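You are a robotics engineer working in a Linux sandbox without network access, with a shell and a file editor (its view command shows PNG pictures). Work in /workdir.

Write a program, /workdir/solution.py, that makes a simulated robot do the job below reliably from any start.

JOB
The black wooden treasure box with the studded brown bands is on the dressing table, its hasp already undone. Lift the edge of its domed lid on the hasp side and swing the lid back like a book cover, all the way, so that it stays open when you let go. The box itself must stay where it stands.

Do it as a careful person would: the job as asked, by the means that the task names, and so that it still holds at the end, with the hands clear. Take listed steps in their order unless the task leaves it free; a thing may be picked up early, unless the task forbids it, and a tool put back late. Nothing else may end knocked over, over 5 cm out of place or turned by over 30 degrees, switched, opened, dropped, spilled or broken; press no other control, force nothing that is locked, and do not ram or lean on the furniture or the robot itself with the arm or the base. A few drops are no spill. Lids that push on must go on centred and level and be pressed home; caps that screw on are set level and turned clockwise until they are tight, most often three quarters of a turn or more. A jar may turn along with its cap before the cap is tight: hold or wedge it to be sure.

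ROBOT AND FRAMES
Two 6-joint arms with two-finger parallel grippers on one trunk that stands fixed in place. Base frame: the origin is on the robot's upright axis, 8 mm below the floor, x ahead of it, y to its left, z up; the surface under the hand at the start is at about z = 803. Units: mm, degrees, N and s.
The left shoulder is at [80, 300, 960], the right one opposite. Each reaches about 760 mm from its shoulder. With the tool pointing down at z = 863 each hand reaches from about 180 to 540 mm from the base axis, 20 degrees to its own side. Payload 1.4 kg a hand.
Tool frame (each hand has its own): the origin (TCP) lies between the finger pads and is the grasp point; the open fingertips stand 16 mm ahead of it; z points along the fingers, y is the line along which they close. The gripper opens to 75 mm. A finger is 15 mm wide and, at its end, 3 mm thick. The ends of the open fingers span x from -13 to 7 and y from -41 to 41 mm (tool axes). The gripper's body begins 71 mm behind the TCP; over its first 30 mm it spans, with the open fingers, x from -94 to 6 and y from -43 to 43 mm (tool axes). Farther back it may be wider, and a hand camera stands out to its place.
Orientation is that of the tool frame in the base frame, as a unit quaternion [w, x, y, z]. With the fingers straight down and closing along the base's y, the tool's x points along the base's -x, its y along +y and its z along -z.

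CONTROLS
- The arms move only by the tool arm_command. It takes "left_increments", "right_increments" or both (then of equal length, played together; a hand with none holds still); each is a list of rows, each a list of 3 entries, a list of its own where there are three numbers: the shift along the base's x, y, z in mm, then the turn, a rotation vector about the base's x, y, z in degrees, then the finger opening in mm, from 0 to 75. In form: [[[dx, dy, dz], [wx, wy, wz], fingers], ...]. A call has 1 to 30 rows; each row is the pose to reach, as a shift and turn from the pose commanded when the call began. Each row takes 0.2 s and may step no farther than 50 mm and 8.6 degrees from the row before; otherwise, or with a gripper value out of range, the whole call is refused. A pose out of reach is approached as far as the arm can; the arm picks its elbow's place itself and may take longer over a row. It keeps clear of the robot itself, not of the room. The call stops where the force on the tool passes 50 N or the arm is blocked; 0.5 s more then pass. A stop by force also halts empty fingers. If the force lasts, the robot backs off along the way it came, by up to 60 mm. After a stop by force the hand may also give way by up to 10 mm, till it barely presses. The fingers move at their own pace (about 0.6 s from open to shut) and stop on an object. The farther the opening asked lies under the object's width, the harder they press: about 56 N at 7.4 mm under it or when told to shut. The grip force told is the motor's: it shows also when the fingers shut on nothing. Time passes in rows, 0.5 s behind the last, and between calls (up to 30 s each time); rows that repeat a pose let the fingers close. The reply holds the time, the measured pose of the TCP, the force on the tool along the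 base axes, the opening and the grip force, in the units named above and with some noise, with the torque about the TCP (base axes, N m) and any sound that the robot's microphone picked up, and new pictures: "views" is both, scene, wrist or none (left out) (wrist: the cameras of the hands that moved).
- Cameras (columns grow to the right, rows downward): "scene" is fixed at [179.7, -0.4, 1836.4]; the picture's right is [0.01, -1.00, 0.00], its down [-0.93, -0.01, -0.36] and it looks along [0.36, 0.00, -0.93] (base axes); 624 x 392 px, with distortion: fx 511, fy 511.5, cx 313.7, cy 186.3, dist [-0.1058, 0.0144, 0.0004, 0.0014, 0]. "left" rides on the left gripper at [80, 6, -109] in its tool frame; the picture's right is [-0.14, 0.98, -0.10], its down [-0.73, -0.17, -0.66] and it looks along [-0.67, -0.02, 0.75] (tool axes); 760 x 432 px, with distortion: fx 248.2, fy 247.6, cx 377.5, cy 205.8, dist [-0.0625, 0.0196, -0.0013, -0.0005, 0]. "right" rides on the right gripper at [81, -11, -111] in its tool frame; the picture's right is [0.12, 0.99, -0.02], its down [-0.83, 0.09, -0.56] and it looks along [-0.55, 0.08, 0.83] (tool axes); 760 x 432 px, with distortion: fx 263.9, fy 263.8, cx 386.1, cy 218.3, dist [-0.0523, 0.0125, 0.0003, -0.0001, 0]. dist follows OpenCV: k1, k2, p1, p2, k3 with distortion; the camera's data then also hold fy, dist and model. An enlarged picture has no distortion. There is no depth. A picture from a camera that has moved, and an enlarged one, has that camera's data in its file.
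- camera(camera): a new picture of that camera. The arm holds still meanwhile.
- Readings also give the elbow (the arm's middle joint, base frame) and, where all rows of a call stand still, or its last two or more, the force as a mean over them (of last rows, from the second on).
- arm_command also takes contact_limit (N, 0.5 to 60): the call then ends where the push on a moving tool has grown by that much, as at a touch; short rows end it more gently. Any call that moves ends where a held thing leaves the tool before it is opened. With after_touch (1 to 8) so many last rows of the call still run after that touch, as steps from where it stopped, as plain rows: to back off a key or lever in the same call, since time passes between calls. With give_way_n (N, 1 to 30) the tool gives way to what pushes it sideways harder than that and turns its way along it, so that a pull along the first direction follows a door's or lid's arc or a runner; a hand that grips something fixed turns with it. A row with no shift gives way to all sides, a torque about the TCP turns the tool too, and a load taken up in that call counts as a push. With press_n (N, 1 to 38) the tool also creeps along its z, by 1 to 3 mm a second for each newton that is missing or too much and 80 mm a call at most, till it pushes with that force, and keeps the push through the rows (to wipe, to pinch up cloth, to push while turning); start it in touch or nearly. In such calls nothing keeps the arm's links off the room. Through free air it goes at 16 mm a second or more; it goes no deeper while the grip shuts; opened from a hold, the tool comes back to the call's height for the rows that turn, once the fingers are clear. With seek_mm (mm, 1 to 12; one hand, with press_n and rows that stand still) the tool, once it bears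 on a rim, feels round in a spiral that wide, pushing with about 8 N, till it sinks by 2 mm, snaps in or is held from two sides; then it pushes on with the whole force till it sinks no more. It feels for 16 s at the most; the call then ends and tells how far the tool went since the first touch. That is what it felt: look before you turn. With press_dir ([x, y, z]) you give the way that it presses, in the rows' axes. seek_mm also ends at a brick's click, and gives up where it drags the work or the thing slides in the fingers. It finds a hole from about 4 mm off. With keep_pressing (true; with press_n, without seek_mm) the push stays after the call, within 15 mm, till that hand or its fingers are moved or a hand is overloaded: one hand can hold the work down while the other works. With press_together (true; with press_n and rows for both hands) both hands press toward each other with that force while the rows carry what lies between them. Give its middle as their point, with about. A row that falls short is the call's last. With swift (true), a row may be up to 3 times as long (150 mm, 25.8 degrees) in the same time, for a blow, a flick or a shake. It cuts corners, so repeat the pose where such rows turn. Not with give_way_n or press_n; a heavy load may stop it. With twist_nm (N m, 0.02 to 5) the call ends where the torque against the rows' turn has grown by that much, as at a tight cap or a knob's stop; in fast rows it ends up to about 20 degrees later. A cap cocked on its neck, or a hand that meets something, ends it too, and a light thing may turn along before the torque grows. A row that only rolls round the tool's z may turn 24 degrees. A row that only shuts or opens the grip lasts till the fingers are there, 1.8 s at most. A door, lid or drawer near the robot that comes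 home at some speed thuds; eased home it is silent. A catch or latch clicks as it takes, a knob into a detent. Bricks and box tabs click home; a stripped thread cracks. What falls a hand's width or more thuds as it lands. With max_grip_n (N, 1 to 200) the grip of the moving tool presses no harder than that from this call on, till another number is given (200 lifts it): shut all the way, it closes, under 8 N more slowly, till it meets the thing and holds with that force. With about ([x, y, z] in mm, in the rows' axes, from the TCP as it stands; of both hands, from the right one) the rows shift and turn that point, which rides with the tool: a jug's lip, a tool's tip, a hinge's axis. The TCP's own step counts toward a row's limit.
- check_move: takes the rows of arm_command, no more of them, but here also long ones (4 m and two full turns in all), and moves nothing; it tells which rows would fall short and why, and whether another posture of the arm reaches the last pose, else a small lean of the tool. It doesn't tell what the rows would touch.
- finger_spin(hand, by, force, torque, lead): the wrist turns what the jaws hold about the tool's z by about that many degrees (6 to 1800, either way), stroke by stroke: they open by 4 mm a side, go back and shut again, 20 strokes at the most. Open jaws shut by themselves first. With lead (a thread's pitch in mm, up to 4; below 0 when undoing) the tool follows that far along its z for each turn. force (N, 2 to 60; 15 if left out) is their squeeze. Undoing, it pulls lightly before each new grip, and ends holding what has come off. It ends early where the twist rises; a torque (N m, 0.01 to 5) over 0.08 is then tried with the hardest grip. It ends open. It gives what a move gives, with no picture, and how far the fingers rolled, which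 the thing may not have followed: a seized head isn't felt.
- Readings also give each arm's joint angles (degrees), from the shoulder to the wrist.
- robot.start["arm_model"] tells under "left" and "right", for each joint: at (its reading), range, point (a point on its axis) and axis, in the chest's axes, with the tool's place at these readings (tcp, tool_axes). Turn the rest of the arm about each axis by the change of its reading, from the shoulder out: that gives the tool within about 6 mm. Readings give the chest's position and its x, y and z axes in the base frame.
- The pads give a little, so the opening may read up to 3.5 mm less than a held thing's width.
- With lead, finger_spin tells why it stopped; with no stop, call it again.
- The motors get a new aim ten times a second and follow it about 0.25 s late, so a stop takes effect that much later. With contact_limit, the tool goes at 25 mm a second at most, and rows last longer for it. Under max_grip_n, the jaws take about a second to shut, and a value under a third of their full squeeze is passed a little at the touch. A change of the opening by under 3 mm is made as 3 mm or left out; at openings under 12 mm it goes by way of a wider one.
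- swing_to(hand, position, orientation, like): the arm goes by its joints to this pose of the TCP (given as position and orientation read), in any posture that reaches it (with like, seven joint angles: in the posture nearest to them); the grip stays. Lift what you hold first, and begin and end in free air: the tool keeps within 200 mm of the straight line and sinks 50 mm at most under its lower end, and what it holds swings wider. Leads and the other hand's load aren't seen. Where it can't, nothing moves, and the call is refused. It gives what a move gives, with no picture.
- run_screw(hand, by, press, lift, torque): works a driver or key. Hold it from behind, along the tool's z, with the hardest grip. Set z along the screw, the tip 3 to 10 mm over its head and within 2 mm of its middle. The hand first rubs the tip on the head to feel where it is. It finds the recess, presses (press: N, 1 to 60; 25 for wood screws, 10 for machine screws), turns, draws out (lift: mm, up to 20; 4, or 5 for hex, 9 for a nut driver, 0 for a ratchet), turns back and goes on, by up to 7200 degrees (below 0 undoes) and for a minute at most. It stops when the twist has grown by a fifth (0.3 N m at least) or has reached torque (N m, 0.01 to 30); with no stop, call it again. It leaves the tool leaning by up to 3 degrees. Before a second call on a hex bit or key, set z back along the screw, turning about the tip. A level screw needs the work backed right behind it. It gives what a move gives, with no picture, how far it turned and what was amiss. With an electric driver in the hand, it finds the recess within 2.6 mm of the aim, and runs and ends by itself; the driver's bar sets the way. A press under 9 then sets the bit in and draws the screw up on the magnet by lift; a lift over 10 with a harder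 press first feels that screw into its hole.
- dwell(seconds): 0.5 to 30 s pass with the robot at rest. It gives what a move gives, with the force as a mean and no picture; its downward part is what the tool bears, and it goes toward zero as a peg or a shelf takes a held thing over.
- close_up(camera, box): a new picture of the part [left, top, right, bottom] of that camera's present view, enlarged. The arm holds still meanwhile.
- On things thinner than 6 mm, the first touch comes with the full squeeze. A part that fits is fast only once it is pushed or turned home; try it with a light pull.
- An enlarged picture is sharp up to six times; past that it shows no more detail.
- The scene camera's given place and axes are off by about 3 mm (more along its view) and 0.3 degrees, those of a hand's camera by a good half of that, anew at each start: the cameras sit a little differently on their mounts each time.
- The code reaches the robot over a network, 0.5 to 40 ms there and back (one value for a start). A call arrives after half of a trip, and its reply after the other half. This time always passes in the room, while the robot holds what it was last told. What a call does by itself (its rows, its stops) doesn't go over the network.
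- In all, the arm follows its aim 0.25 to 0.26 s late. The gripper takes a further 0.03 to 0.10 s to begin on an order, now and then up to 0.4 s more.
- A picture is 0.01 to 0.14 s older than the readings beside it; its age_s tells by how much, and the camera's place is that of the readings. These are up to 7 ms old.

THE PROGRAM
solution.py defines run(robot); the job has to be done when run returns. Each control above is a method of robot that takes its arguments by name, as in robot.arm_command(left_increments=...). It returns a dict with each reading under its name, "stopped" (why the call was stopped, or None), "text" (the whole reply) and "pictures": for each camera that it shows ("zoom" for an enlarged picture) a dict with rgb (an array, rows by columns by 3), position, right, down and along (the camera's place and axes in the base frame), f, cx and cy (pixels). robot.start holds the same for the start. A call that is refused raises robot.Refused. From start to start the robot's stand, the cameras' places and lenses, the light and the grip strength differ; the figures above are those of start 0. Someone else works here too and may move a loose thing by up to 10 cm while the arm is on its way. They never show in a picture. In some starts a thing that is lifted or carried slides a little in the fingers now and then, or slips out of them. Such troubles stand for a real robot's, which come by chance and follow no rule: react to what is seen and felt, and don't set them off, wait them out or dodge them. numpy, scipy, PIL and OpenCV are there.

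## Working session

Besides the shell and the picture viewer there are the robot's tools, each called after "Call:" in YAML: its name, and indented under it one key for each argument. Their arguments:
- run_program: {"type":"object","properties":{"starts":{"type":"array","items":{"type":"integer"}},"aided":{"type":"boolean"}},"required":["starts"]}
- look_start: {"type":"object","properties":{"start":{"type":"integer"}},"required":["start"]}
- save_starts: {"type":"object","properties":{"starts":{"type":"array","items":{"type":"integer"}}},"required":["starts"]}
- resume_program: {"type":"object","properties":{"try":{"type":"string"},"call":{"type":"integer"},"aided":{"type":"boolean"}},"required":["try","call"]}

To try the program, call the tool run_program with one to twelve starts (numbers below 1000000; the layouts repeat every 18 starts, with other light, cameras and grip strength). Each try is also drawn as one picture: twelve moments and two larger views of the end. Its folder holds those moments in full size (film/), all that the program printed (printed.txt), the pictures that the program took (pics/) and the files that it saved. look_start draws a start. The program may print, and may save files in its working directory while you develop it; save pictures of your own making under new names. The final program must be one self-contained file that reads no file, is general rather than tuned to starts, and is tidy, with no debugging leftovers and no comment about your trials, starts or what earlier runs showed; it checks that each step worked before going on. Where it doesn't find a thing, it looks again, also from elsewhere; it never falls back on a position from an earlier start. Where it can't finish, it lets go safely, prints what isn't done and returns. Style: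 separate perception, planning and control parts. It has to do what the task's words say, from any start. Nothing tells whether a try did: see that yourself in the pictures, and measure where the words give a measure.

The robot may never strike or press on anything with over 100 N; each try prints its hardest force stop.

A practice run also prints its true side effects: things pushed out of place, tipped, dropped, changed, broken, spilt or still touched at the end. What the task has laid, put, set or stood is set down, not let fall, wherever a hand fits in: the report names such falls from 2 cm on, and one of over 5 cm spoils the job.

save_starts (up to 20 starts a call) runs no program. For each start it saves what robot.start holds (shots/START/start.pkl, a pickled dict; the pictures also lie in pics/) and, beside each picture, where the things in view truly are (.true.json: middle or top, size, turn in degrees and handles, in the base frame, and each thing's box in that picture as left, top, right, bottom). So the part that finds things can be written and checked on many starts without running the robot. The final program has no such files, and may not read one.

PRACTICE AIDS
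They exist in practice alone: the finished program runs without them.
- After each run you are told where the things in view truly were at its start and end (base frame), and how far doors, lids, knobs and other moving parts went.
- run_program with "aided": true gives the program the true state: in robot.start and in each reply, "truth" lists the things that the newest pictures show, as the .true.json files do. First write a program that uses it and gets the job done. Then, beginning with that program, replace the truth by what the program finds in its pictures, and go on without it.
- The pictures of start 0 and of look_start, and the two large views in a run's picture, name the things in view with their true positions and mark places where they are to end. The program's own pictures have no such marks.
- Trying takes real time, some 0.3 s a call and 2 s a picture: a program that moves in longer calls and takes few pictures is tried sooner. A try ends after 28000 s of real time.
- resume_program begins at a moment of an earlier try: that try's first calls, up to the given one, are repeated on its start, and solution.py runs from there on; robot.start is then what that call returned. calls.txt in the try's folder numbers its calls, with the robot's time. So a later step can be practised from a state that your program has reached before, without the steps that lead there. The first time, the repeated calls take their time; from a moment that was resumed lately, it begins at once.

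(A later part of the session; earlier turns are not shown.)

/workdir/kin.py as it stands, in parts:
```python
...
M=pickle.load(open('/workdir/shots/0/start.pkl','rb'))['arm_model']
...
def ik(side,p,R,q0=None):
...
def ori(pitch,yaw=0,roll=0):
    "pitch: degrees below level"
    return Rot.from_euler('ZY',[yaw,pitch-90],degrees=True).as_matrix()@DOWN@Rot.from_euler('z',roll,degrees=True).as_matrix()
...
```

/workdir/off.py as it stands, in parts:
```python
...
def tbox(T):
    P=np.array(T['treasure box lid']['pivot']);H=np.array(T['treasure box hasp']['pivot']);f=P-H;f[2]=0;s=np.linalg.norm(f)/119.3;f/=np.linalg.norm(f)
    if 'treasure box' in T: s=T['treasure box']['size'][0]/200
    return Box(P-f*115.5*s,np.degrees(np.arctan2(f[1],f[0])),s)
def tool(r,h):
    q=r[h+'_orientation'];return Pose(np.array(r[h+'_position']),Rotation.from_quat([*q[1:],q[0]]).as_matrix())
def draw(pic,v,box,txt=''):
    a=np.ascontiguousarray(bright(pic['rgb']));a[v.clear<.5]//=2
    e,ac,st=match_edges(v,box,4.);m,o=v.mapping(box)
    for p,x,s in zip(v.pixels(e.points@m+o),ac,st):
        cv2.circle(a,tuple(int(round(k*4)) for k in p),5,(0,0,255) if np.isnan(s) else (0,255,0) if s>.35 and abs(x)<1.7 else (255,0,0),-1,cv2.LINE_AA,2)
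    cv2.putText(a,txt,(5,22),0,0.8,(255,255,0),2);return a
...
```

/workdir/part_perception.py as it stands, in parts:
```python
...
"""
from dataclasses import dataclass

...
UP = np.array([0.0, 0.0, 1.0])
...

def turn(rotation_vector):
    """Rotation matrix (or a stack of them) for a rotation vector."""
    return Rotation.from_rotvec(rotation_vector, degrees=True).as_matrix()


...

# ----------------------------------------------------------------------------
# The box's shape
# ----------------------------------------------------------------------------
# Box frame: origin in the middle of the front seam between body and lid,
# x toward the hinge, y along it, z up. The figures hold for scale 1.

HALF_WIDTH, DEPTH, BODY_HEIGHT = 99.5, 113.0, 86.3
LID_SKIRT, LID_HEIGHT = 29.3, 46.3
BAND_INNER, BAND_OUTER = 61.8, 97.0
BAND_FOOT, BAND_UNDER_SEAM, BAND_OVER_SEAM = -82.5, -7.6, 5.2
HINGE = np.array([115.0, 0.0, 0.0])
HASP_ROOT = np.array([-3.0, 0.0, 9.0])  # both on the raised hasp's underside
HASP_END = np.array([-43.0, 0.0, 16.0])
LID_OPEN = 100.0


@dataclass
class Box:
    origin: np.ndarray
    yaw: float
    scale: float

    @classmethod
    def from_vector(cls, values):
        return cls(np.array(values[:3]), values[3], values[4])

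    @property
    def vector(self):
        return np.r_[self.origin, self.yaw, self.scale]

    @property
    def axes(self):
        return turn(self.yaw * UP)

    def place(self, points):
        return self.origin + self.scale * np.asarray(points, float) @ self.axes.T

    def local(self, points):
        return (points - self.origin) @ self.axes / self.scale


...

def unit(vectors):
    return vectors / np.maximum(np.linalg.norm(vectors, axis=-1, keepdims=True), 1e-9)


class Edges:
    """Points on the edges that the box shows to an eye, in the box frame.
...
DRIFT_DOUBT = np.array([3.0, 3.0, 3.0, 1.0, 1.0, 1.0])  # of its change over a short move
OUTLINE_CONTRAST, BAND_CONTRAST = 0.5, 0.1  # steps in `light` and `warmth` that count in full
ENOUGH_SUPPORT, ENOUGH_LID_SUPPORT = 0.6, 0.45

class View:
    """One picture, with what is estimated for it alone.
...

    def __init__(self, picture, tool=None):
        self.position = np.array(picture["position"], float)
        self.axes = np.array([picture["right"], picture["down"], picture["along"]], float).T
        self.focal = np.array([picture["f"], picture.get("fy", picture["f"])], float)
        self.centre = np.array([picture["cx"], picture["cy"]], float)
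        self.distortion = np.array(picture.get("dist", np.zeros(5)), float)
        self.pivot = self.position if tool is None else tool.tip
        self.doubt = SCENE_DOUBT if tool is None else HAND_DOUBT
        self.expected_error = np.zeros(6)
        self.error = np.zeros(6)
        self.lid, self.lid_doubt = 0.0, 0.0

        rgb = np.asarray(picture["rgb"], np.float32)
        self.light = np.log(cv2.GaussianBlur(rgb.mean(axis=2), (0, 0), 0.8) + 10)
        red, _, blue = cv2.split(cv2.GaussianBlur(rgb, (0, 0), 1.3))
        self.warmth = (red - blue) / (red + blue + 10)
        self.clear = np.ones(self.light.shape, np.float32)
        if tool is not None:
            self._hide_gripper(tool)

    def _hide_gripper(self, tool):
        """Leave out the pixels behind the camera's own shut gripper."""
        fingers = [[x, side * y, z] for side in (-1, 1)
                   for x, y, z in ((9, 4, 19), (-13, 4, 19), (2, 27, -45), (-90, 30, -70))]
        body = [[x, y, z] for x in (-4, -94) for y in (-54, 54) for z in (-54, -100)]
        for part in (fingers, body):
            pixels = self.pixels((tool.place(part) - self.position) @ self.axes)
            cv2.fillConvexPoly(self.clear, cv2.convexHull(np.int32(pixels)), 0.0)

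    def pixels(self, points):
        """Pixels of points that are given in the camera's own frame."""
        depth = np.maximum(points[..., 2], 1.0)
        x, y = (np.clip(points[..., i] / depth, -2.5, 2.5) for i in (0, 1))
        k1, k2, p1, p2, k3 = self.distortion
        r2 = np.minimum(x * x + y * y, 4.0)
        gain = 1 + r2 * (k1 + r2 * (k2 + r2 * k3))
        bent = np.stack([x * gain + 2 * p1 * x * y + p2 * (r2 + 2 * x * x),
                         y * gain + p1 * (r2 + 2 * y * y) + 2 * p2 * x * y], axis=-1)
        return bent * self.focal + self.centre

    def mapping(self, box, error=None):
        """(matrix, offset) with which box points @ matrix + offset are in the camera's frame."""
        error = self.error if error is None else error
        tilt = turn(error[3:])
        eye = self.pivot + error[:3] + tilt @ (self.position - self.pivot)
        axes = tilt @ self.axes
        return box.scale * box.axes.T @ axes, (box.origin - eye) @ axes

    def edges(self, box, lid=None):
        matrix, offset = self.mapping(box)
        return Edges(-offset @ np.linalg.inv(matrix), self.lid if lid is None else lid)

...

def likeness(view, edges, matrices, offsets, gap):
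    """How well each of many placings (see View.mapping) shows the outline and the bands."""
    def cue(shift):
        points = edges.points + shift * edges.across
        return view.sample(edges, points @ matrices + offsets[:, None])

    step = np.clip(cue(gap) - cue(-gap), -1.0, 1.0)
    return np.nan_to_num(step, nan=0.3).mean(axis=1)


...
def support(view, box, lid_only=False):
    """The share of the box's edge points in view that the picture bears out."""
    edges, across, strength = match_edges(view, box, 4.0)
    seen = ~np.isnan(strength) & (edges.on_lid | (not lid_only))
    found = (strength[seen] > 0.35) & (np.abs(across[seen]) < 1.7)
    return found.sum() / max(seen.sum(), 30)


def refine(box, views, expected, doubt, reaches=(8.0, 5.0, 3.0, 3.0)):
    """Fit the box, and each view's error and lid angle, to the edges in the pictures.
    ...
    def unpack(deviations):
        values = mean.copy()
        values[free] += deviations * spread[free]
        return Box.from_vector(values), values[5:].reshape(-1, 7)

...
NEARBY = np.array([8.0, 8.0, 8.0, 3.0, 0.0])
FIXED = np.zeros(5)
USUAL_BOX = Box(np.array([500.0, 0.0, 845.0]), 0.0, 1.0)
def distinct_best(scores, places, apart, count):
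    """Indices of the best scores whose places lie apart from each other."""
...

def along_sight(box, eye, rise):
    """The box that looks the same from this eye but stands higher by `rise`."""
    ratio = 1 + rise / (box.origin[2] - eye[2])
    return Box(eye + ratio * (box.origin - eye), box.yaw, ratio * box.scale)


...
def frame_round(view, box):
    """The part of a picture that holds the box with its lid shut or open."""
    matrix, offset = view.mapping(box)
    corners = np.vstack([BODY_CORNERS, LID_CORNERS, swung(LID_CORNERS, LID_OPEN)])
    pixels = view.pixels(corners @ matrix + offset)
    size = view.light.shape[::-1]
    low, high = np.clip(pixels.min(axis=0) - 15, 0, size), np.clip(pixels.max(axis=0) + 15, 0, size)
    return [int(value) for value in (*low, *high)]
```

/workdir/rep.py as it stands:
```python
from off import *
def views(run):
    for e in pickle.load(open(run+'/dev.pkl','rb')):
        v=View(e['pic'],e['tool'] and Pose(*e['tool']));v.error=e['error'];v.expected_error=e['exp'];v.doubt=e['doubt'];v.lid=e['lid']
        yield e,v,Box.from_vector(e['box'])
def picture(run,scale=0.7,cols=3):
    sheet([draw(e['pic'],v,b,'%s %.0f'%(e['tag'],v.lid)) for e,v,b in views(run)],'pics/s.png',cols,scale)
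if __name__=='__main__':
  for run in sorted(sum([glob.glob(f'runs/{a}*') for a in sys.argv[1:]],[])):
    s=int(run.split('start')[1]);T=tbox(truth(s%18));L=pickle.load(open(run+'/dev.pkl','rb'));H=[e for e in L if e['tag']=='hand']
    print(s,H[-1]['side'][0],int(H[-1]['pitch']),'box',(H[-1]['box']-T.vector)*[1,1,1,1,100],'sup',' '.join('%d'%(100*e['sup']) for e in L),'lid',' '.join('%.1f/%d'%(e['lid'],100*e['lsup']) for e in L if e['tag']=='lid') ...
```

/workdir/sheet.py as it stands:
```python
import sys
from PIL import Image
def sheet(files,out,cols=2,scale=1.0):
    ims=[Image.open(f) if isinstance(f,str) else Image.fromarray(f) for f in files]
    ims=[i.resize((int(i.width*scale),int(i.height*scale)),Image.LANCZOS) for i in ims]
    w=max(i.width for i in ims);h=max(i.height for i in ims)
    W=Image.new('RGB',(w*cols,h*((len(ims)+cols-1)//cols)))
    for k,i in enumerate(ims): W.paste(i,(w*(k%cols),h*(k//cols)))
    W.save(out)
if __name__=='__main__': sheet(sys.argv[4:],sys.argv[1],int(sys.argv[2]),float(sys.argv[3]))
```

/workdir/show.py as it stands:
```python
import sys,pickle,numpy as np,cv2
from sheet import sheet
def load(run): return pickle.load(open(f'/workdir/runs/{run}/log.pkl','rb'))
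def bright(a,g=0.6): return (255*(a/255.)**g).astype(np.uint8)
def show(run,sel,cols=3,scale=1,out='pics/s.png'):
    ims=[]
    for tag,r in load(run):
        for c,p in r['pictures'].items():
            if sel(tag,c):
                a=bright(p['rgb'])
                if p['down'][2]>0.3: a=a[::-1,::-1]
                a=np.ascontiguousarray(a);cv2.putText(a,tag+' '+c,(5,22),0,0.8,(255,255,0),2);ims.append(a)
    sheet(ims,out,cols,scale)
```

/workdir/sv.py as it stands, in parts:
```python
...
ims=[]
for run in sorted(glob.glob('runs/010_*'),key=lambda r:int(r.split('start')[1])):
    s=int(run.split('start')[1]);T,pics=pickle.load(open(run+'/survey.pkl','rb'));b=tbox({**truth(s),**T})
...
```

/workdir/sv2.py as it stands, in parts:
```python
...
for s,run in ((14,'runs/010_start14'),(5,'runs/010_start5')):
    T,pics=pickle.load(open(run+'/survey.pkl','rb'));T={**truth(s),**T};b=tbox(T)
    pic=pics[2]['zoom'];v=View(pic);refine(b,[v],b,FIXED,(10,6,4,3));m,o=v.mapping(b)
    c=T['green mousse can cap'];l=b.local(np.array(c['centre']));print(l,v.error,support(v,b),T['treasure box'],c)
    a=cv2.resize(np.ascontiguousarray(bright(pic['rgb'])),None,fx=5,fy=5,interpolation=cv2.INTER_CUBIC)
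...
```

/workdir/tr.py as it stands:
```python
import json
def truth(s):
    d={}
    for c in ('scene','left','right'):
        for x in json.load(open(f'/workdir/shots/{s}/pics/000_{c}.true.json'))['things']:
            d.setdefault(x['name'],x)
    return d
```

View /workdir/pics/s.png

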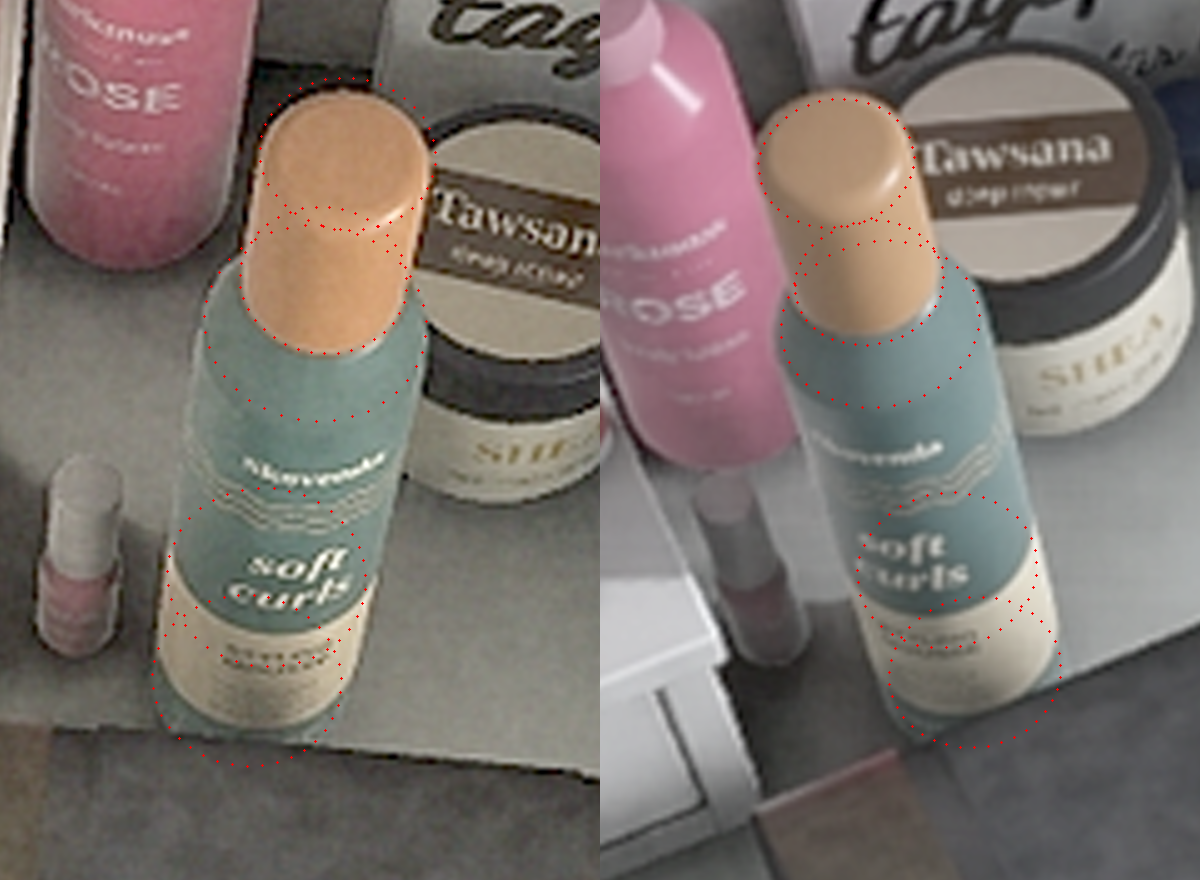

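```bash
cd /workdir && mkdir -p old && cp part_perception.py part_rest.py part_dev.py old/ && python3 - <<'E'
s=open('part_perception.py').read()
a=s.index('# ----------------------------------------------------------------------------\n# The box\'s shape')
b=s.index('# ----------------------------------------------------------------------------\n# Perception')
shape='''# ----------------------------------------------------------------------------
# Shapes
# ----------------------------------------------------------------------------
# The figures hold for scale 1. Box frame: origin in the middle of the front
# seam between body and lid, x toward the hinge, y along it, z up.

HALF_WIDTH, DEPTH, BODY_HEIGHT = 99.5, 113.0, 86.3
LID_SKIRT, LID_HEIGHT = 29.3, 46.3
BAND_INNER, BAND_OUTER = 61.8, 97.0
BAND_FOOT, BAND_UNDER_SEAM, BAND_OVER_SEAM = -82.5, -7.6, 5.2
HINGE = np.array([115.0, 0.0, 0.0])
HASP_ROOT = np.array([-3.0, 0.0, 9.0])  # both on the raised hasp's underside
HASP_END = np.array([-43.0, 0.0, 16.0])
LID_OPEN = 100.0

# Frame of the mousse can: origin in the middle of its foot, z up.
CAN_RADIUS, GREEN_FOOT, CAN_SHOULDER = 23.0, 63.0, 162.0
CAP_RADIUS, CAP_FOOT, CAP_TOP = 17.0, 187.0, 232.5

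# An edge is known by the cue that rises across it.
LIGHT, WARMTH, GREEN, YELLOW = range(4)
EDGE_SPACING = 6.0


def swung(points, angle):
    """Where points of the lid are in the box frame when it stands at this angle."""
    return HINGE + (np.asarray(points, float) - HINGE) @ turn([0.0, angle, 0.0]).T


def lid_profile():
    """The lid's section (x, z) from its front edge over the dome to the hinge."""
    across = np.linspace(-1.0, 1.0, 11)
    dome = np.c_[DEPTH * (1 + across) / 2, LID_HEIGHT - (LID_HEIGHT - LID_SKIRT) * across ** 2]
    return np.vstack([[0.0, 0.0], dome, [DEPTH, 0.0]])


def extrude(profile, ys=(-HALF_WIDTH, HALF_WIDTH)):
    return np.array([[x, y, z] for y in ys for x, z in profile], float)


BODY_CORNERS = extrude([(0, 0), (DEPTH, 0), (DEPTH, -BODY_HEIGHT), (0, -BODY_HEIGHT)])
LID_CORNERS = extrude(lid_profile())


def band_borders():
    """Borders of the brown bands: (start, end, way into the band, face normal, on the lid)."""
    front = np.array([-1.0, 0.0, 0.0])
    profile = np.vstack([[0.0, BAND_OVER_SEAM], lid_profile()[1:-1]])
    for side in (-1.0, 1.0):
        inner, outer, sideways = side * BAND_INNER, side * BAND_OUTER, np.array([0.0, side, 0.0])
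        yield [0, inner, BAND_FOOT], [0, inner, BAND_UNDER_SEAM], sideways, front, False
        yield [0, inner, BAND_UNDER_SEAM], [0, outer, BAND_UNDER_SEAM], -UP, front, False
        yield [0, inner, BAND_OVER_SEAM], [0, outer, BAND_OVER_SEAM], UP, front, True
        line = extrude(profile, [inner])
        for start, end in zip(line, line[1:]):
            yield start, end, sideways, unit(np.cross(end - start, [0.0, 1.0, 0.0])), True


def outline(corners, eye):
    """The outline of a convex solid: (start, end, outward normal of the plane of sight)."""
    sight = unit(corners.mean(axis=0) - eye)
    first = unit(np.cross(sight, [0.3, 0.9, 0.3]))
    rays = corners - eye
    flat = rays @ np.c_[first, np.cross(sight, first)] / np.maximum(rays @ sight, 1.0)[:, None]
    ring = corners[cv2.convexHull(np.float32(flat), returnPoints=False).ravel()]
    following = np.roll(ring, -1, axis=0)
    normals = unit(np.cross(ring - eye, following - eye))
    return list(zip(ring, following, -normals * np.sign(normals @ sight)[:, None]))


def way_across(start, end, eye, roughly):
    """The normal of the plane of sight through an edge, on the side of `roughly`."""
    normal = unit(np.cross(start - eye, end - eye))
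    return normal * np.sign(normal @ roughly)


def points_along(start, end):
    count = int(round(np.linalg.norm(end - start) / EDGE_SPACING))
    return start + np.outer((np.arange(count) + 0.5) / max(count, 1), end - start)


class Edges:
    """Points on the edges that a thing shows to an eye, in the thing's frame.

    Each row holds a point, the way across its edge, its cue, and whether it rides on the lid.
    """

    def __init__(self, rows, lid):
        self.points, self.across, self.cue, self.on_lid = map(np.array, zip(*rows))
        self.lid = lid

    def at(self, lid):
        """The same points with the lid at a slightly different angle."""
        return np.where(self.on_lid[:, None], swung(self.points, lid - self.lid), self.points)


@dataclass
class Thing:
    """Where something stands, and its size."""
    origin: np.ndarray
    yaw: float
    scale: float

    @classmethod
    def from_vector(cls, values):
        return cls(np.array(values[:3]), values[3], values[4])

    @property
    def vector(self):
        return np.r_[self.origin, self.yaw, self.scale]

    @property
    def axes(self):
        return turn(self.yaw * UP)

    def place(self, points):
        return self.origin + self.scale * np.asarray(points, float) @ self.axes.T

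    def local(self, points):
        return (points - self.origin) @ self.axes / self.scale


class Box(Thing):
    @staticmethod
    def edges(eye, lid):
        """The dark outlines of body and lid, and the borders of the bands."""
        body, cover = outline(BODY_CORNERS, eye), outline(swung(LID_CORNERS, lid), eye)
        rows = []
        for own, other, on_lid in ((body, cover, False), (cover, body, True)):
            cone = np.array([across for _, _, across in other])
            for start, end, across in own:
                points = points_along(start, end)
                covered = ((points + 3 * across - eye) @ cone.T < 0).all(axis=1)
                rows += [(point, across, LIGHT, on_lid) for point in points[~covered]]
        for start, end, inward, normal, on_lid in band_borders():
            swing = lid if on_lid else 0.0
            start, end = swung([start, end], swing)
            inward, normal = np.array([inward, normal]) @ turn([0.0, swing, 0.0]).T
            across = way_across(start, end, eye, inward)
            rows += [(point, across, WARMTH, on_lid) for point in points_along(start, end)
                     if unit(eye - point) @ normal > 0.25]
        return Edges(rows, lid)


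class Can(Thing):
    @staticmethod
    def edges(eye, lid):
        """The borders of the green part and of the tan cap."""
        front = unit(eye * [1.0, 1.0, 0.0])
        sideways = np.cross(UP, front)
        half_ring = turn(np.outer(np.linspace(-70.0, 70.0, 10), UP)) @ front
        rim = half_ring if eye[2] < CAP_TOP else -half_ring
        lines = [(CAN_RADIUS * half_ring + GREEN_FOOT * UP, -UP, WARMTH),
                 (CAP_RADIUS * half_ring + CAP_FOOT * UP, UP, WARMTH),
                 ((CAP_RADIUS - 1.5) * rim + CAP_TOP * UP, -UP, YELLOW)]
        for out in (sideways, -sideways):
            lines += [(CAN_RADIUS * out + np.outer([GREEN_FOOT + 40, CAN_SHOULDER], UP), -out, GREEN),
                      (CAP_RADIUS * out + np.outer([CAP_FOOT, CAP_TOP - 4], UP), -out, YELLOW)]
        return Edges([(point, way_across(start, end, eye, rising), cue, False)
                      for line, rising, cue in lines for start, end in zip(line, line[1:])
                      for point in points_along(start, end)], lid)


'''
s=s[:a]+shape+s[b:]
s=s.replace('''def turn(rotation_vector):''','''def unit(vectors):
    return vectors / np.maximum(np.linalg.norm(vectors, axis=-1, keepdims=True), 1e-9)


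def turn(rotation_vector):''')
s=s.replace('''OUTLINE_CONTRAST, BAND_CONTRAST = 0.5, 0.1  # steps in `light` and `warmth` that count in full''','''FULL_STEPS = np.float32([0.5, 0.1, 0.07, 0.1])  # of the cues, across a clear edge''')
s=s.replace('def __init__(self, picture, tool=None):','def __init__(self, picture, tool=None, opening=0.0):')
a=s.index('        self.light = np.log');b=s.index('    def pixels(self')
s=s[:a]+'''        light = np.log(cv2.GaussianBlur(rgb.mean(axis=2), (0, 0), 0.8) + 10)
        red, green, blue = cv2.split(cv2.GaussianBlur(rgb, (0, 0), 1.3))
        hues = [(a - b) / (a + b + 10) for a, b in ((red, blue), (green, red), (green, blue))]
        self.cues = np.dstack([light] + hues) / FULL_STEPS
        self.size = light.shape[::-1]
        if tool is not None:
            self._hide_gripper(tool, opening)

    def _hide_gripper(self, tool, opening):
        """Leave out the pixels behind the camera's own gripper."""
        blade = ((9, 4, 19), (-13, 4, 19), (2, 27, -45), (-90, 30, -70))
        fingers = [[[x, side * (opening / 2 + y), z] for x, thickness, z in blade for y in (0, thickness)]
                   for side in (-1, 1)]
        body = [[x, y, z] for x in (-4, -94) for y in (-54, 54) for z in (-54, -100)]
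        for part in fingers + [body]:
            pixels = self.pixels((tool.place(part) - self.position) @ self.axes)
            cv2.fillConvexPoly(self.cues, cv2.convexHull(np.int32(pixels)), [np.nan] * 4)

'''+s[b:]
a=s.index('    def edges(self, box, lid=None)');b=s.index('def likeness')
s=s[:a]+'''    def edges(self, thing):
        matrix, offset = self.mapping(thing)
        return thing.edges(-offset @ np.linalg.inv(matrix), self.lid)

    def sample(self, edges, points):
        """The cue of each edge at camera-frame points (..., edge, 3); NaN where hidden."""
        pixels = np.float32(self.pixels(points))
        cues = cv2.remap(self.cues, pixels, None, cv2.INTER_LINEAR, borderValue=[np.nan] * 4)
        return cues[:, np.arange(len(edges.cue)), edges.cue]


'''+s[b:]
s=s.replace('return Box.from_vector(values), values','return box.from_vector(values), values')
s=s.replace('return Box(eye + ratio','return type(box)(eye + ratio')
s=s.replace('''def along_sight(''','''def search_behind(view, box):
    """Seek the mousse can on the table behind the box. Returns None if it isn't there."""
    view = view.held()
    places = box.place([[x, y, -BODY_HEIGHT] for x in range(130, 260, 4) for y in range(-150, 151, 4)])
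    usual = Can(places.mean(axis=0), box.yaw, box.scale)
    matrix, offset = view.mapping(usual)
    scores = likeness(view, view.edges(usual), matrix, usual.local(places) @ matrix + offset, 5.0)
    cans = [refine(Can(places[i], box.yaw, box.scale), [view], usual, ON_TABLE)
            for i in distinct_best(scores, places, 10.0, 3)]
    can = max(cans, key=lambda can: support(view, can))
    return can if support(view, can) >= ENOUGH_CAN_SUPPORT else None


def along_sight(''')
s=s.replace('''FIXED = np.zeros(5)''','''ON_TABLE = np.array([300.0, 300.0, 0.0, 0.0, 0.03])
FIXED = np.zeros(5)''')
s=s.replace('ENOUGH_SUPPORT, ENOUGH_LID_SUPPORT = 0.6, 0.45','ENOUGH_SUPPORT, ENOUGH_LID_SUPPORT, ENOUGH_CAN_SUPPORT = 0.6, 0.45, 0.5')
s=s.replace('''    def pixels(self, points):''','''    def held(self):
        """A copy in which fitting changes neither the error nor the lid."""
        view = copy(self)
        view.expected_error, view.doubt, view.lid_doubt = self.error, np.zeros(6), 0.0
        return view

    def pixels(self, points):''')
s=s.replace('from dataclasses import','from copy import copy\nfrom dataclasses import')
s=s.replace('''    size = view.light.shape[::-1]
    low, high = np.clip(pixels.min(axis=0) - 15, 0, size), np.clip(pixels.max(axis=0) + 15, 0, size)
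''','''    low, high = np.clip([pixels.min(axis=0) - 15, pixels.max(axis=0) + 15], 0, view.size)
''')
open('part_perception.py','w').write(s)
s=open('off.py').read().replace('a[v.clear<.5]','a[np.isnan(v.cues[...,0])]');open('off.py','w').write(s)
E
cat > can1.py <<'E'
from rep import *
import part_perception as P
P.ENOUGH_CAN_SUPPORT=0
def overviews():
    for run in glob.glob('runs/010_*'):
        s=int(run.split('start')[1]);T,pics=pickle.load(open(run+'/survey.pkl','rb'));yield s,pics[2]['zoom']
    for run in glob.glob('runs/00[89]_*'):
        s=int(run.split('start')[1]);yield s,pickle.load(open(run+'/dev.pkl','rb'))[0]['pic']
ims=[];reach=swung(LID_CORNERS,100)[:,0].max()
for s,pic in sorted(overviews(),key=lambda x:x[0]%18):
    T=truth(s%18);b=tbox(T);v=View(pic);refine(b,[v],b,FIXED,(10,6,4,3));t=time.time();c=search_behind(v,b);l=b.local(c.origin)
    print(s%18,s,'sup %.2f %.2f'%(support(v,b),support(v,c)),c.origin,'local',l[:2],'scale %.3f'%(c.scale/b.scale),'room %.1f'%((l[0]-reach)*b.scale-CAN_RADIUS*c.scale),'top %.0f'%c.place([0,0,234])[2],'%.1fs'%(time.time()-t),T.get('green mousse can cap',{}).get('centre',''))
    a=draw(pic,v,c);m,o=v.mapping(c);p=v.pixels(np.array([0,0,130.])@m+o).astype(int);a=np.pad(a,((150,150),(150,150),(0,0)))[p[1]+40:p[1]+260,p[0]+70:p[0]+230].copy();cv2.putText(a,str(s),(5,22),0,0.8,(255,255,0),2);ims.append(a)
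sheet(ims,'pics/s.png',7,1.4)
E
python3 can1.py
```

```text
0 0 sup 0.95 0.95 [716.  118.1 802.7] local [206.1  37.1] scale 1.017 room 10.7 top 1041 0.1s 
1 1 sup 0.84 0.92 [744.5  42.7 772.5] local [220.2  30.1] scale 0.909 room 29.6 top 1003 0.1s 
2 2 sup 0.98 0.90 [659.9  42.2 811.8] local [173.2   1.4] scale 0.954 room -22.7 top 1055 0.1s 
2 2 sup 0.99 0.92 [660.   42.4 811.8] local [173.2   1.6] scale 0.949 room -22.5 top 1054 0.1s 
3 111 sup 0.95 1.00 [658.7   0.8 785.8] local [186.9  11. ] scale 0.975 room -8.0 top 1027 0.1s 
4 4 sup 0.92 1.00 [694.4 120.8 782.5] local [182.7  38. ] scale 0.944 room -11.7 top 1017 0.1s 
4 112 sup 0.96 0.89 [691.2 119.4 782.5] local [179.6  36.9] scale 0.966 room -15.5 top 1022 0.1s 
5 5 sup 0.95 0.85 [709.3 -24.  708.9] local [193.6  25.5] scale 1.007 room -1.4 top 922 0.1s [705.0, -24.0, 905.0]
6 6 sup 0.97 0.92 [703.6 -79.3 714. ] local [180.    6.4] scale 0.963 room -13.5 top 928 0.1s 
6 114 sup 0.98 0.97 [702.6 -78.9 714. ] local [179.    6.7] scale 0.968 room -14.6 top 929 0.1s 
7 115 sup 0.95 0.84 [689.6 -17.8 731.4] local [203.8  28.8] scale 0.970 room 9.5 top 962 0.1s 
8 116 sup 0.88 0.74 [643.5 106.2 805.5] local [197.8  27.7] scale 0.955 room 4.0 top 1043 0.1s 
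9 9 sup 0.98 0.83 [756.2  76.9 709. ] local [219.4  17.7] scale 0.989 room 22.6 top 921 0.1s 
10 118 sup 0.96 1.00 [629.1 117.6 802.9] local [196.9  18.3] scale 0.967 room 2.8 top 1050 0.1s 
11 119 sup 0.98 0.83 [ 648.3 -105.4  745. ] local [188.6 -21.4] scale 0.968 room -5.9 top 976 0.1s 
12 120 sup 0.96 0.92 [ 714.3 -137.2  713.7] local [207.7  17.8] scale 0.944 room 13.4 top 927 0.1s [711.0, -137.0, 912.0]
13 13 sup 0.96 0.85 [748.6  16.4 711.4] local [222.6  30.1] scale 1.017 room 25.7 top 936 0.1s 
13 121 sup 0.93 0.84 [749.4  17.7 711.4] local [223.5  31.3] scale 1.023 room 26.4 top 938 0.1s 
14 14 sup 0.92 0.97 [694.9  77.9 714.2] local [187.   13.3] scale 0.974 room -7.2 top 933 0.1s [691.0, 79.0, 917.0]
15 123 sup 0.95 0.85 [709.6 -35.2 809.5] local [204.4  14.3] scale 0.980 room 10.9 top 1063 0.1s 
16 16 sup 0.98 0.87 [754.5  -0.1 699.9] local [234.7  31. ] scale 1.000 room 35.9 top 912 0.1s 
```

View /workdir/pics/s.png

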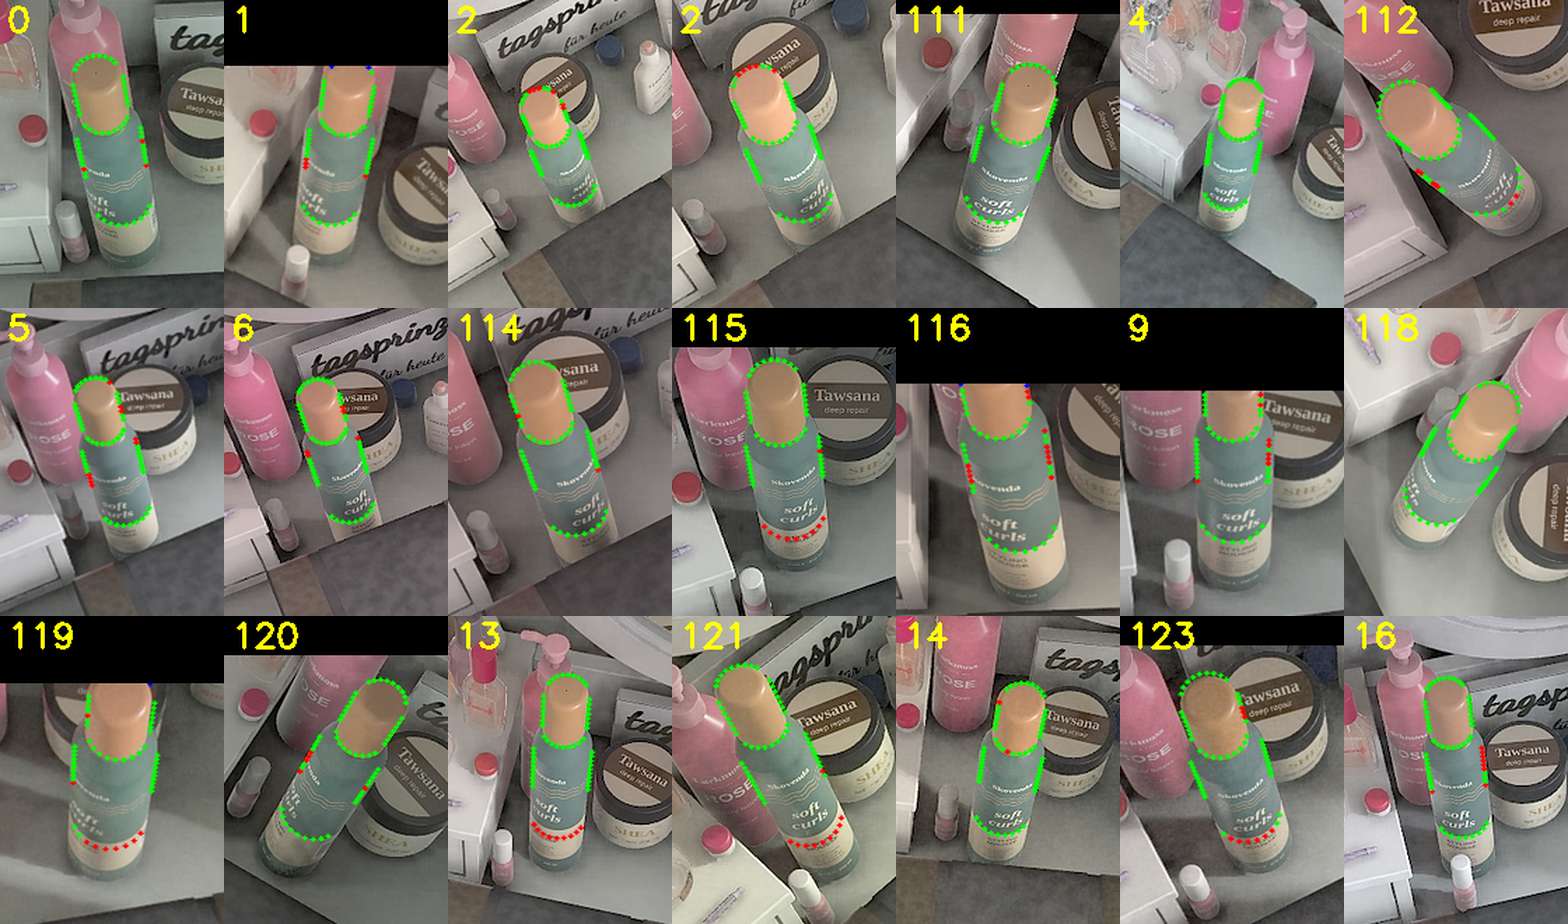

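```bash
cd /workdir && sed -i 's/CAN_RADIUS, GREEN_FOOT, CAN_SHOULDER = 23.0, 63.0, 162.0/CAN_RADIUS, GREEN_FOOT, CAN_SHOULDER = 22.7, 69.5, 162.0/; s/CAP_RADIUS, CAP_FOOT, CAP_TOP = 17.0, 187.0, 232.5/CAP_RADIUS, CAP_FOOT, CAP_TOP = 16.7, 187.0, 232.5/; s/ON_TABLE = np.array(\[300.0, 300.0, 0.0, 0.0, 0.03\])/ON_TABLE = np.array([300.0, 300.0, 0.0, 0.0, 0.04])/' part_perception.py && python3 can1.py && python3 - <<'E'
from rep import *
ims=[]
for r in ('008_start2','009_start111','009_start119','009_start112'):
    L=pickle.load(open(f'runs/{r}/dev.pkl','rb'))
    Z=[e for e in L if not e['tool']]
    for e in (Z[0],Z[1]):
        a=np.ascontiguousarray(bright(e['pic']['rgb']));cv2.putText(a,r,(5,22),0,0.8,(255,255,0),2);ims.append(a)
sheet(ims,'pics/s.png',4,0.62)
E
```

```text
0 0 sup 0.95 0.95 [712.5 117.2 802.7] local [202.6  36.5] scale 1.039 room 7.0 top 1046 0.1s 
1 1 sup 0.84 0.94 [741.5  42.1 772.5] local [217.5  29.4] scale 0.929 room 26.4 top 1008 0.1s 
2 2 sup 0.98 0.90 [658.2  42.8 811.8] local [171.6   1.9] scale 0.972 room -24.6 top 1060 0.1s 
2 2 sup 0.99 0.92 [657.6  43.1 811.8] local [171.    2.2] scale 0.969 room -25.2 top 1059 0.1s 
3 111 sup 0.95 1.00 [656.3   0.3 785.8] local [184.7  10.5] scale 0.994 room -10.5 top 1032 0.1s 
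4 4 sup 0.92 1.00 [692.  119.2 782.5] local [180.3  36.7] scale 0.961 room -14.4 top 1021 0.1s 
4 112 sup 0.96 0.92 [689.8 118.8 782.5] local [178.3  36.5] scale 0.978 room -17.0 top 1025 0.1s 
5 5 sup 0.95 0.88 [705.7 -23.5 708.9] local [189.6  26.2] scale 1.030 room -5.2 top 927 0.1s [705.0, -24.0, 905.0]
6 6 sup 0.97 0.93 [699.8 -78.2 714. ] local [175.9   7.3] scale 0.986 room -17.6 top 933 0.1s 
6 114 sup 0.98 1.00 [699.8 -78.1 714. ] local [175.9   7.3] scale 0.987 room -17.6 top 933 0.1s 
7 115 sup 0.95 0.93 [691.5 -18.  731.4] local [205.7  28.6] scale 0.957 room 12.1 top 959 0.1s 
8 116 sup 0.88 0.80 [639.9 105.  805.5] local [194.4  26.8] scale 0.990 room -0.2 top 1051 0.1s 
9 9 sup 0.98 0.91 [753.1  76.7 709. ] local [216.1  17.8] scale 1.021 room 19.1 top 928 0.1s 
10 118 sup 0.96 1.00 [627.5 116.7 802.9] local [195.4  17.5] scale 0.983 room 1.1 top 1054 0.1s 
11 119 sup 0.98 0.98 [ 648.1 -105.3  745. ] local [188.4 -21.2] scale 0.969 room -5.7 top 976 0.1s 
12 120 sup 0.96 0.93 [ 711.1 -137.   713.7] local [204.4  17.7] scale 0.968 room 10.0 top 932 0.1s [711.0, -137.0, 912.0]
13 13 sup 0.96 0.88 [751.5  17.3 711.4] local [225.7  30.8] scale 1.000 room 29.3 top 933 0.1s 
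13 121 sup 0.93 0.95 [752.5  17.2 711.4] local [226.7  30.5] scale 1.006 room 30.1 top 934 0.1s 
14 14 sup 0.92 0.98 [691.6  78.2 714.2] local [183.6  14. ] scale 0.999 room -10.7 top 938 0.1s [691.0, 79.0, 917.0]
15 123 sup 0.95 0.95 [708.1 -34.7 809.5] local [203.1  14.6] scale 0.981 room 9.7 top 1064 0.1s 
16 16 sup 0.98 0.92 [750.8   0.  699.9] local [230.6  31.4] scale 1.021 room 32.1 top 916 0.1s 
```

View /workdir/pics/s.png

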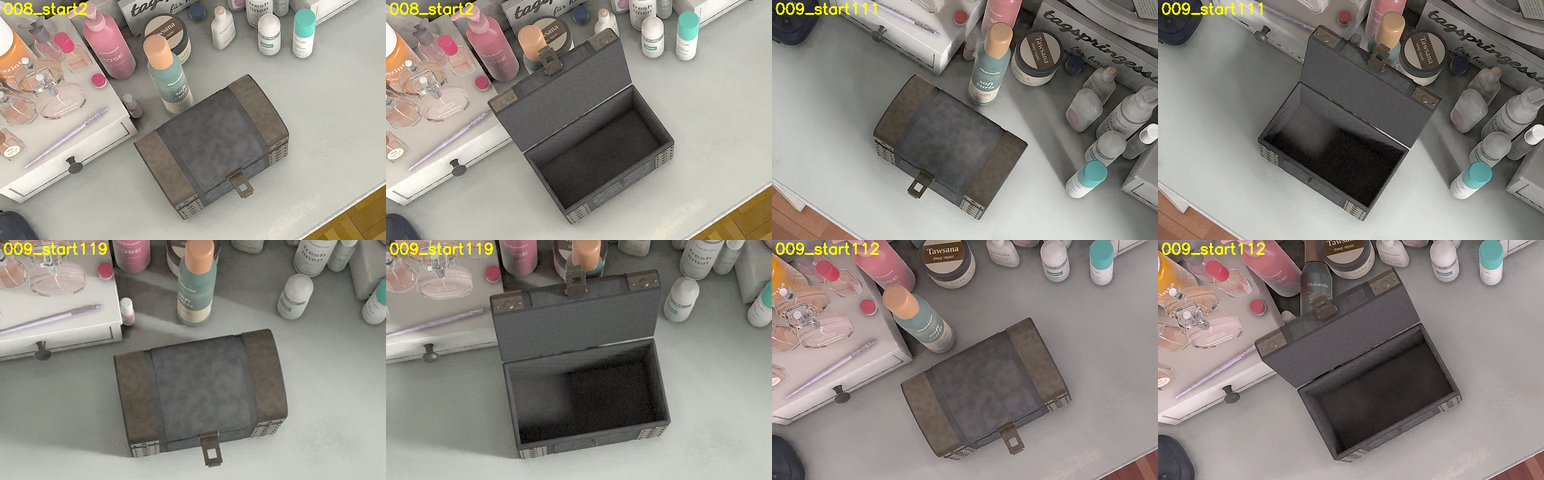

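```bash
cd /workdir && cat kin.py | head -60; cat > can2.py <<'E'
exec(open('can1.py').read().split('ims=[]')[0])
ims=[];reach=swung(LID_CORNERS,100)[:,0].max();done=set()
for s,pic in sorted(overviews(),key=lambda x:x[0]%18):
    if s%18 not in (2,3,4,5,6,8,10,14) or s%18 in done: continue
    done.add(s%18)
    T=truth(s%18);b=tbox(T);v=View(pic);refine(b,[v],b,FIXED,(10,6,4,3));c=search_behind(v,b);l=b.local(c.origin);m,o=v.mapping(b)
    X,Y=np.meshgrid(np.arange(360,130,-.6),np.arange(130,-100,-.6),indexing='ij')
    px=v.pixels(np.dstack([X,Y,X*0-BODY_HEIGHT])@m+o)
    a=cv2.remap(np.ascontiguousarray(bright(pic['rgb'])),np.float32(px),None,cv2.INTER_CUBIC)
    r=CAN_RADIUS*c.scale/b.scale
    for x,col in((l[0],(255,255,0)),(reach+r+8,(255,0,0))): cv2.circle(a,(int((130-l[1])/.6),int((360-x)/.6)),int(r/.6),col,1,cv2.LINE_AA)
    cv2.putText(a,str(s),(5,22),0,0.8,(255,255,0),2);ims.append(a)
sheet(ims,'pics/s.png',4,1)
E
python3 can2.py
```

```text
import numpy as np, pickle
from scipy.spatial.transform import Rotation as Rot
from scipy.optimize import least_squares
np.set_printoptions(suppress=True,precision=1,linewidth=200)
M=pickle.load(open('/workdir/shots/0/start.pkl','rb'))['arm_model']
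def fk(side,q):
    m=M[side];R=np.eye(3);t=np.zeros(3);pts=[]
    for i in range(7):
        a=np.array(m['axis'][i]);p=np.array(m['point'][i])
        pts.append(R@p+t+[0,0,960])
        if not a.any(): continue
        r=Rot.from_rotvec(a/np.linalg.norm(a)*np.radians(q[i]-m['at'][i])).as_matrix()
        t=R@(p-r@p)+t;R=R@r
    return R@np.array(m['tcp'])+t+[0,0,960],R@np.array(m['tool_axes']).T,np.array(pts)
def ik(side,p,R,q0=None):
    m=M[side];idx=[0,1,3,4,5,6];rg=np.array(m['range'])[idx]
    def full(x):
        q=np.zeros(7);q[idx]=x;return q
    def f(x):
        a,b,_=fk(side,full(x));return np.r_[a-p,200*Rot.from_matrix(b@R.T).as_rotvec()]
    x0=np.array(m['at'] if q0 is None else q0)[idx]
    r=least_squares(f,np.clip(x0,rg[:,0]+.1,rg[:,1]-.1),bounds=(rg[:,0],rg[:,1]))
    return full(r.x),np.linalg.norm(r.fun)
DOWN=np.diag([-1.,1,-1])
def ori(pitch,yaw=0,roll=0):
    "pitch: degrees below level"
    return Rot.from_euler('ZY',[yaw,pitch-90],degrees=True).as_matrix()@DOWN@Rot.from_euler('z',roll,degrees=True).as_matrix()
if __name__=='__main__':
    for p in ([385,90,880],[400,0,900],[530,0,760],[400,0,780]):
        for pitch,yaw,roll in ((25,0,0),(25,-20,0),(15,0,0),(25,-20,90),(25,-20,-90),(25,0,90),(25,0,-90)):
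            q,e=ik('left',np.array(p,float),ori(pitch,yaw,roll));print(p,pitch,yaw,roll,q,round(e,1))
    for p in ([690,0,890],[640,0,1020],[560,90,1020]):
        for pitch,yaw,roll in ((45,0,0),(60,0,0),(45,-20,0),(70,-20,90),(70,-20,-90)):
            q,e=ik('left',np.array(p,float),ori(pitch,yaw,roll));print(p,pitch,yaw,roll,q,round(e,1))
```

View /workdir/pics/s.png

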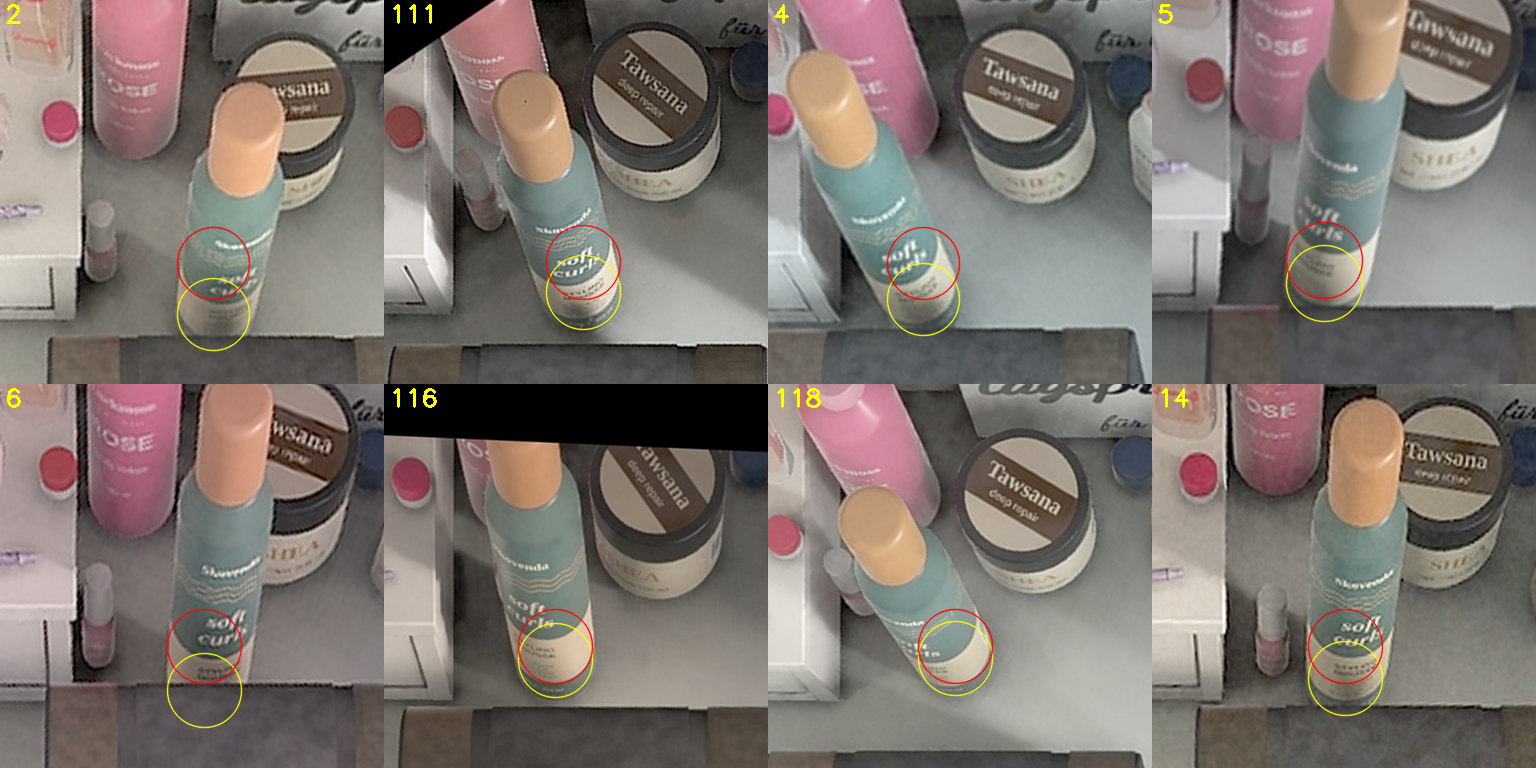

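```bash
cd /workdir && python3 - <<'E'
from kin import *
print(M['left']['range'])
cans={2:(658,43,1060,-25),3:(656,0,1032,-10.5),4:(691,119,1023,-15),5:(705,-24,927,-5),6:(700,-78,933,-18),8:(640,105,1051,0),11:(648,-105,976,-6),14:(691,79,939,-11),99:(705,0,930,-20),98:(700,0,1064,-20)}
for k,(x,y,top,room) in cans.items():
    side='left' if y>0 else 'right';sy=300 if y>0 else -300
    p=np.array([x+10-room,y,top-23+8.]);yaw=np.degrees(np.arctan2(y-sy,p[0]-60))
    out=[]
    for yw in (yaw,yaw/2):
        ok=[pt for pt in range(10,70,2) if ik(side,p,ori(pt,yw))[1]<.5]
        out.append((round(yw),min(ok),max(ok)))
    print(k,side,round(np.hypot(p[0]-60,y-sy)),out,ik(side,p,ori(26,yaw))[0])
E
```

```text
[[-148.0, 173.0], [-88.0, 118.0], [0.0, 0.0], [2.0, 175.0], [-88.0, 88.0], [2.0, 178.0], [-118.0, 118.0]]
2 left 683 [(-22, 10, 24), (-11, 10, 24)] [22.1 63.9  0.  13.8 37.8 90.  -0. ]
3 right 686 [(26, 10, 26), (13, 10, 26)] [25.9 58.3  0.  30.9 26.8 90.   0. ]
4 left 681 [(-15, 10, 28), (-8, 10, 28)] [15.4 54.4  0.  40.4 21.2 90.  -0. ]
5 right 715 [(23, 10, 28), (11, 10, 26)] [22.7 69.   0.  34.3 12.7 90.   0. ]
6 right 704 [(18, 10, 30), (9, 10, 30)] [18.4 63.1  0.  44.4  8.5 90.   0. ]
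8 left 621 [(-18, 10, 38), (-9, 10, 38)] [18.3 35.3  0.  67.3 13.5 90.  -0. ]
11 right 635 [(18, 10, 44), (9, 10, 44)] [17.9 40.6  0.  75.7 -0.3 90.   0. ]
14 left 688 [(-19, 10, 34), (-9, 10, 34)] [18.7 57.2  0.  54.4  4.4 90.  -0. ]
99 right 739 [(24, 10, 20), (12, 10, 18)] [24.  79.9  0.  13.7 20.3 90.  -0. ]Traceback (most recent call last):
  File "<stdin>", line 10, in <module>
ValueError: min() iterable argument is empty
```

```bash
cd /workdir && python3 - <<'E'
from off import *
R=[]
for s in sorted(int(x) for x in os.listdir('shots')):
    st=pickle.load(open(f'shots/{s}/start.pkl','rb'))
    for h in('left','right'):
        t=tool(st,h);p=st['pictures'][h];R.append(np.r_[(p['position']-t.position)@t.axes,100*np.array(p['along'])@t.axes,p['f']])
R=np.array(R);print(R.min(0),R.max(0),sep='\n')
ims=[]
for s in (0,5,6,9,13,16):
    st=pickle.load(open(f'shots/{s}/start.pkl','rb'));pic=st['pictures']['scene'];v=View(pic)
    a=cv2.resize(np.ascontiguousarray(bright(pic['rgb'])),None,fx=1.25,fy=1.25)
    for h in('left','right'):
        t=tool(st,h)
        for P,c in((st['pictures'][h]['position'],(255,0,0)),(t.position,(0,255,0)),(t.place([-94,0,-71]),(0,0,255))):
            cv2.circle(a,tuple(int(k*1.25) for k in v.pixels((P-v.position)@v.axes)),4,c,-1)
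    ims.append(a)
sheet(ims,'pics/s.png',2,1)
E
```

```text
[  75.   -12.3 -112.   -66.9  -12.2   73.3  218.6]
[  88.4   13.4 -106.   -54.4   13.3   83.7  344.9]
```

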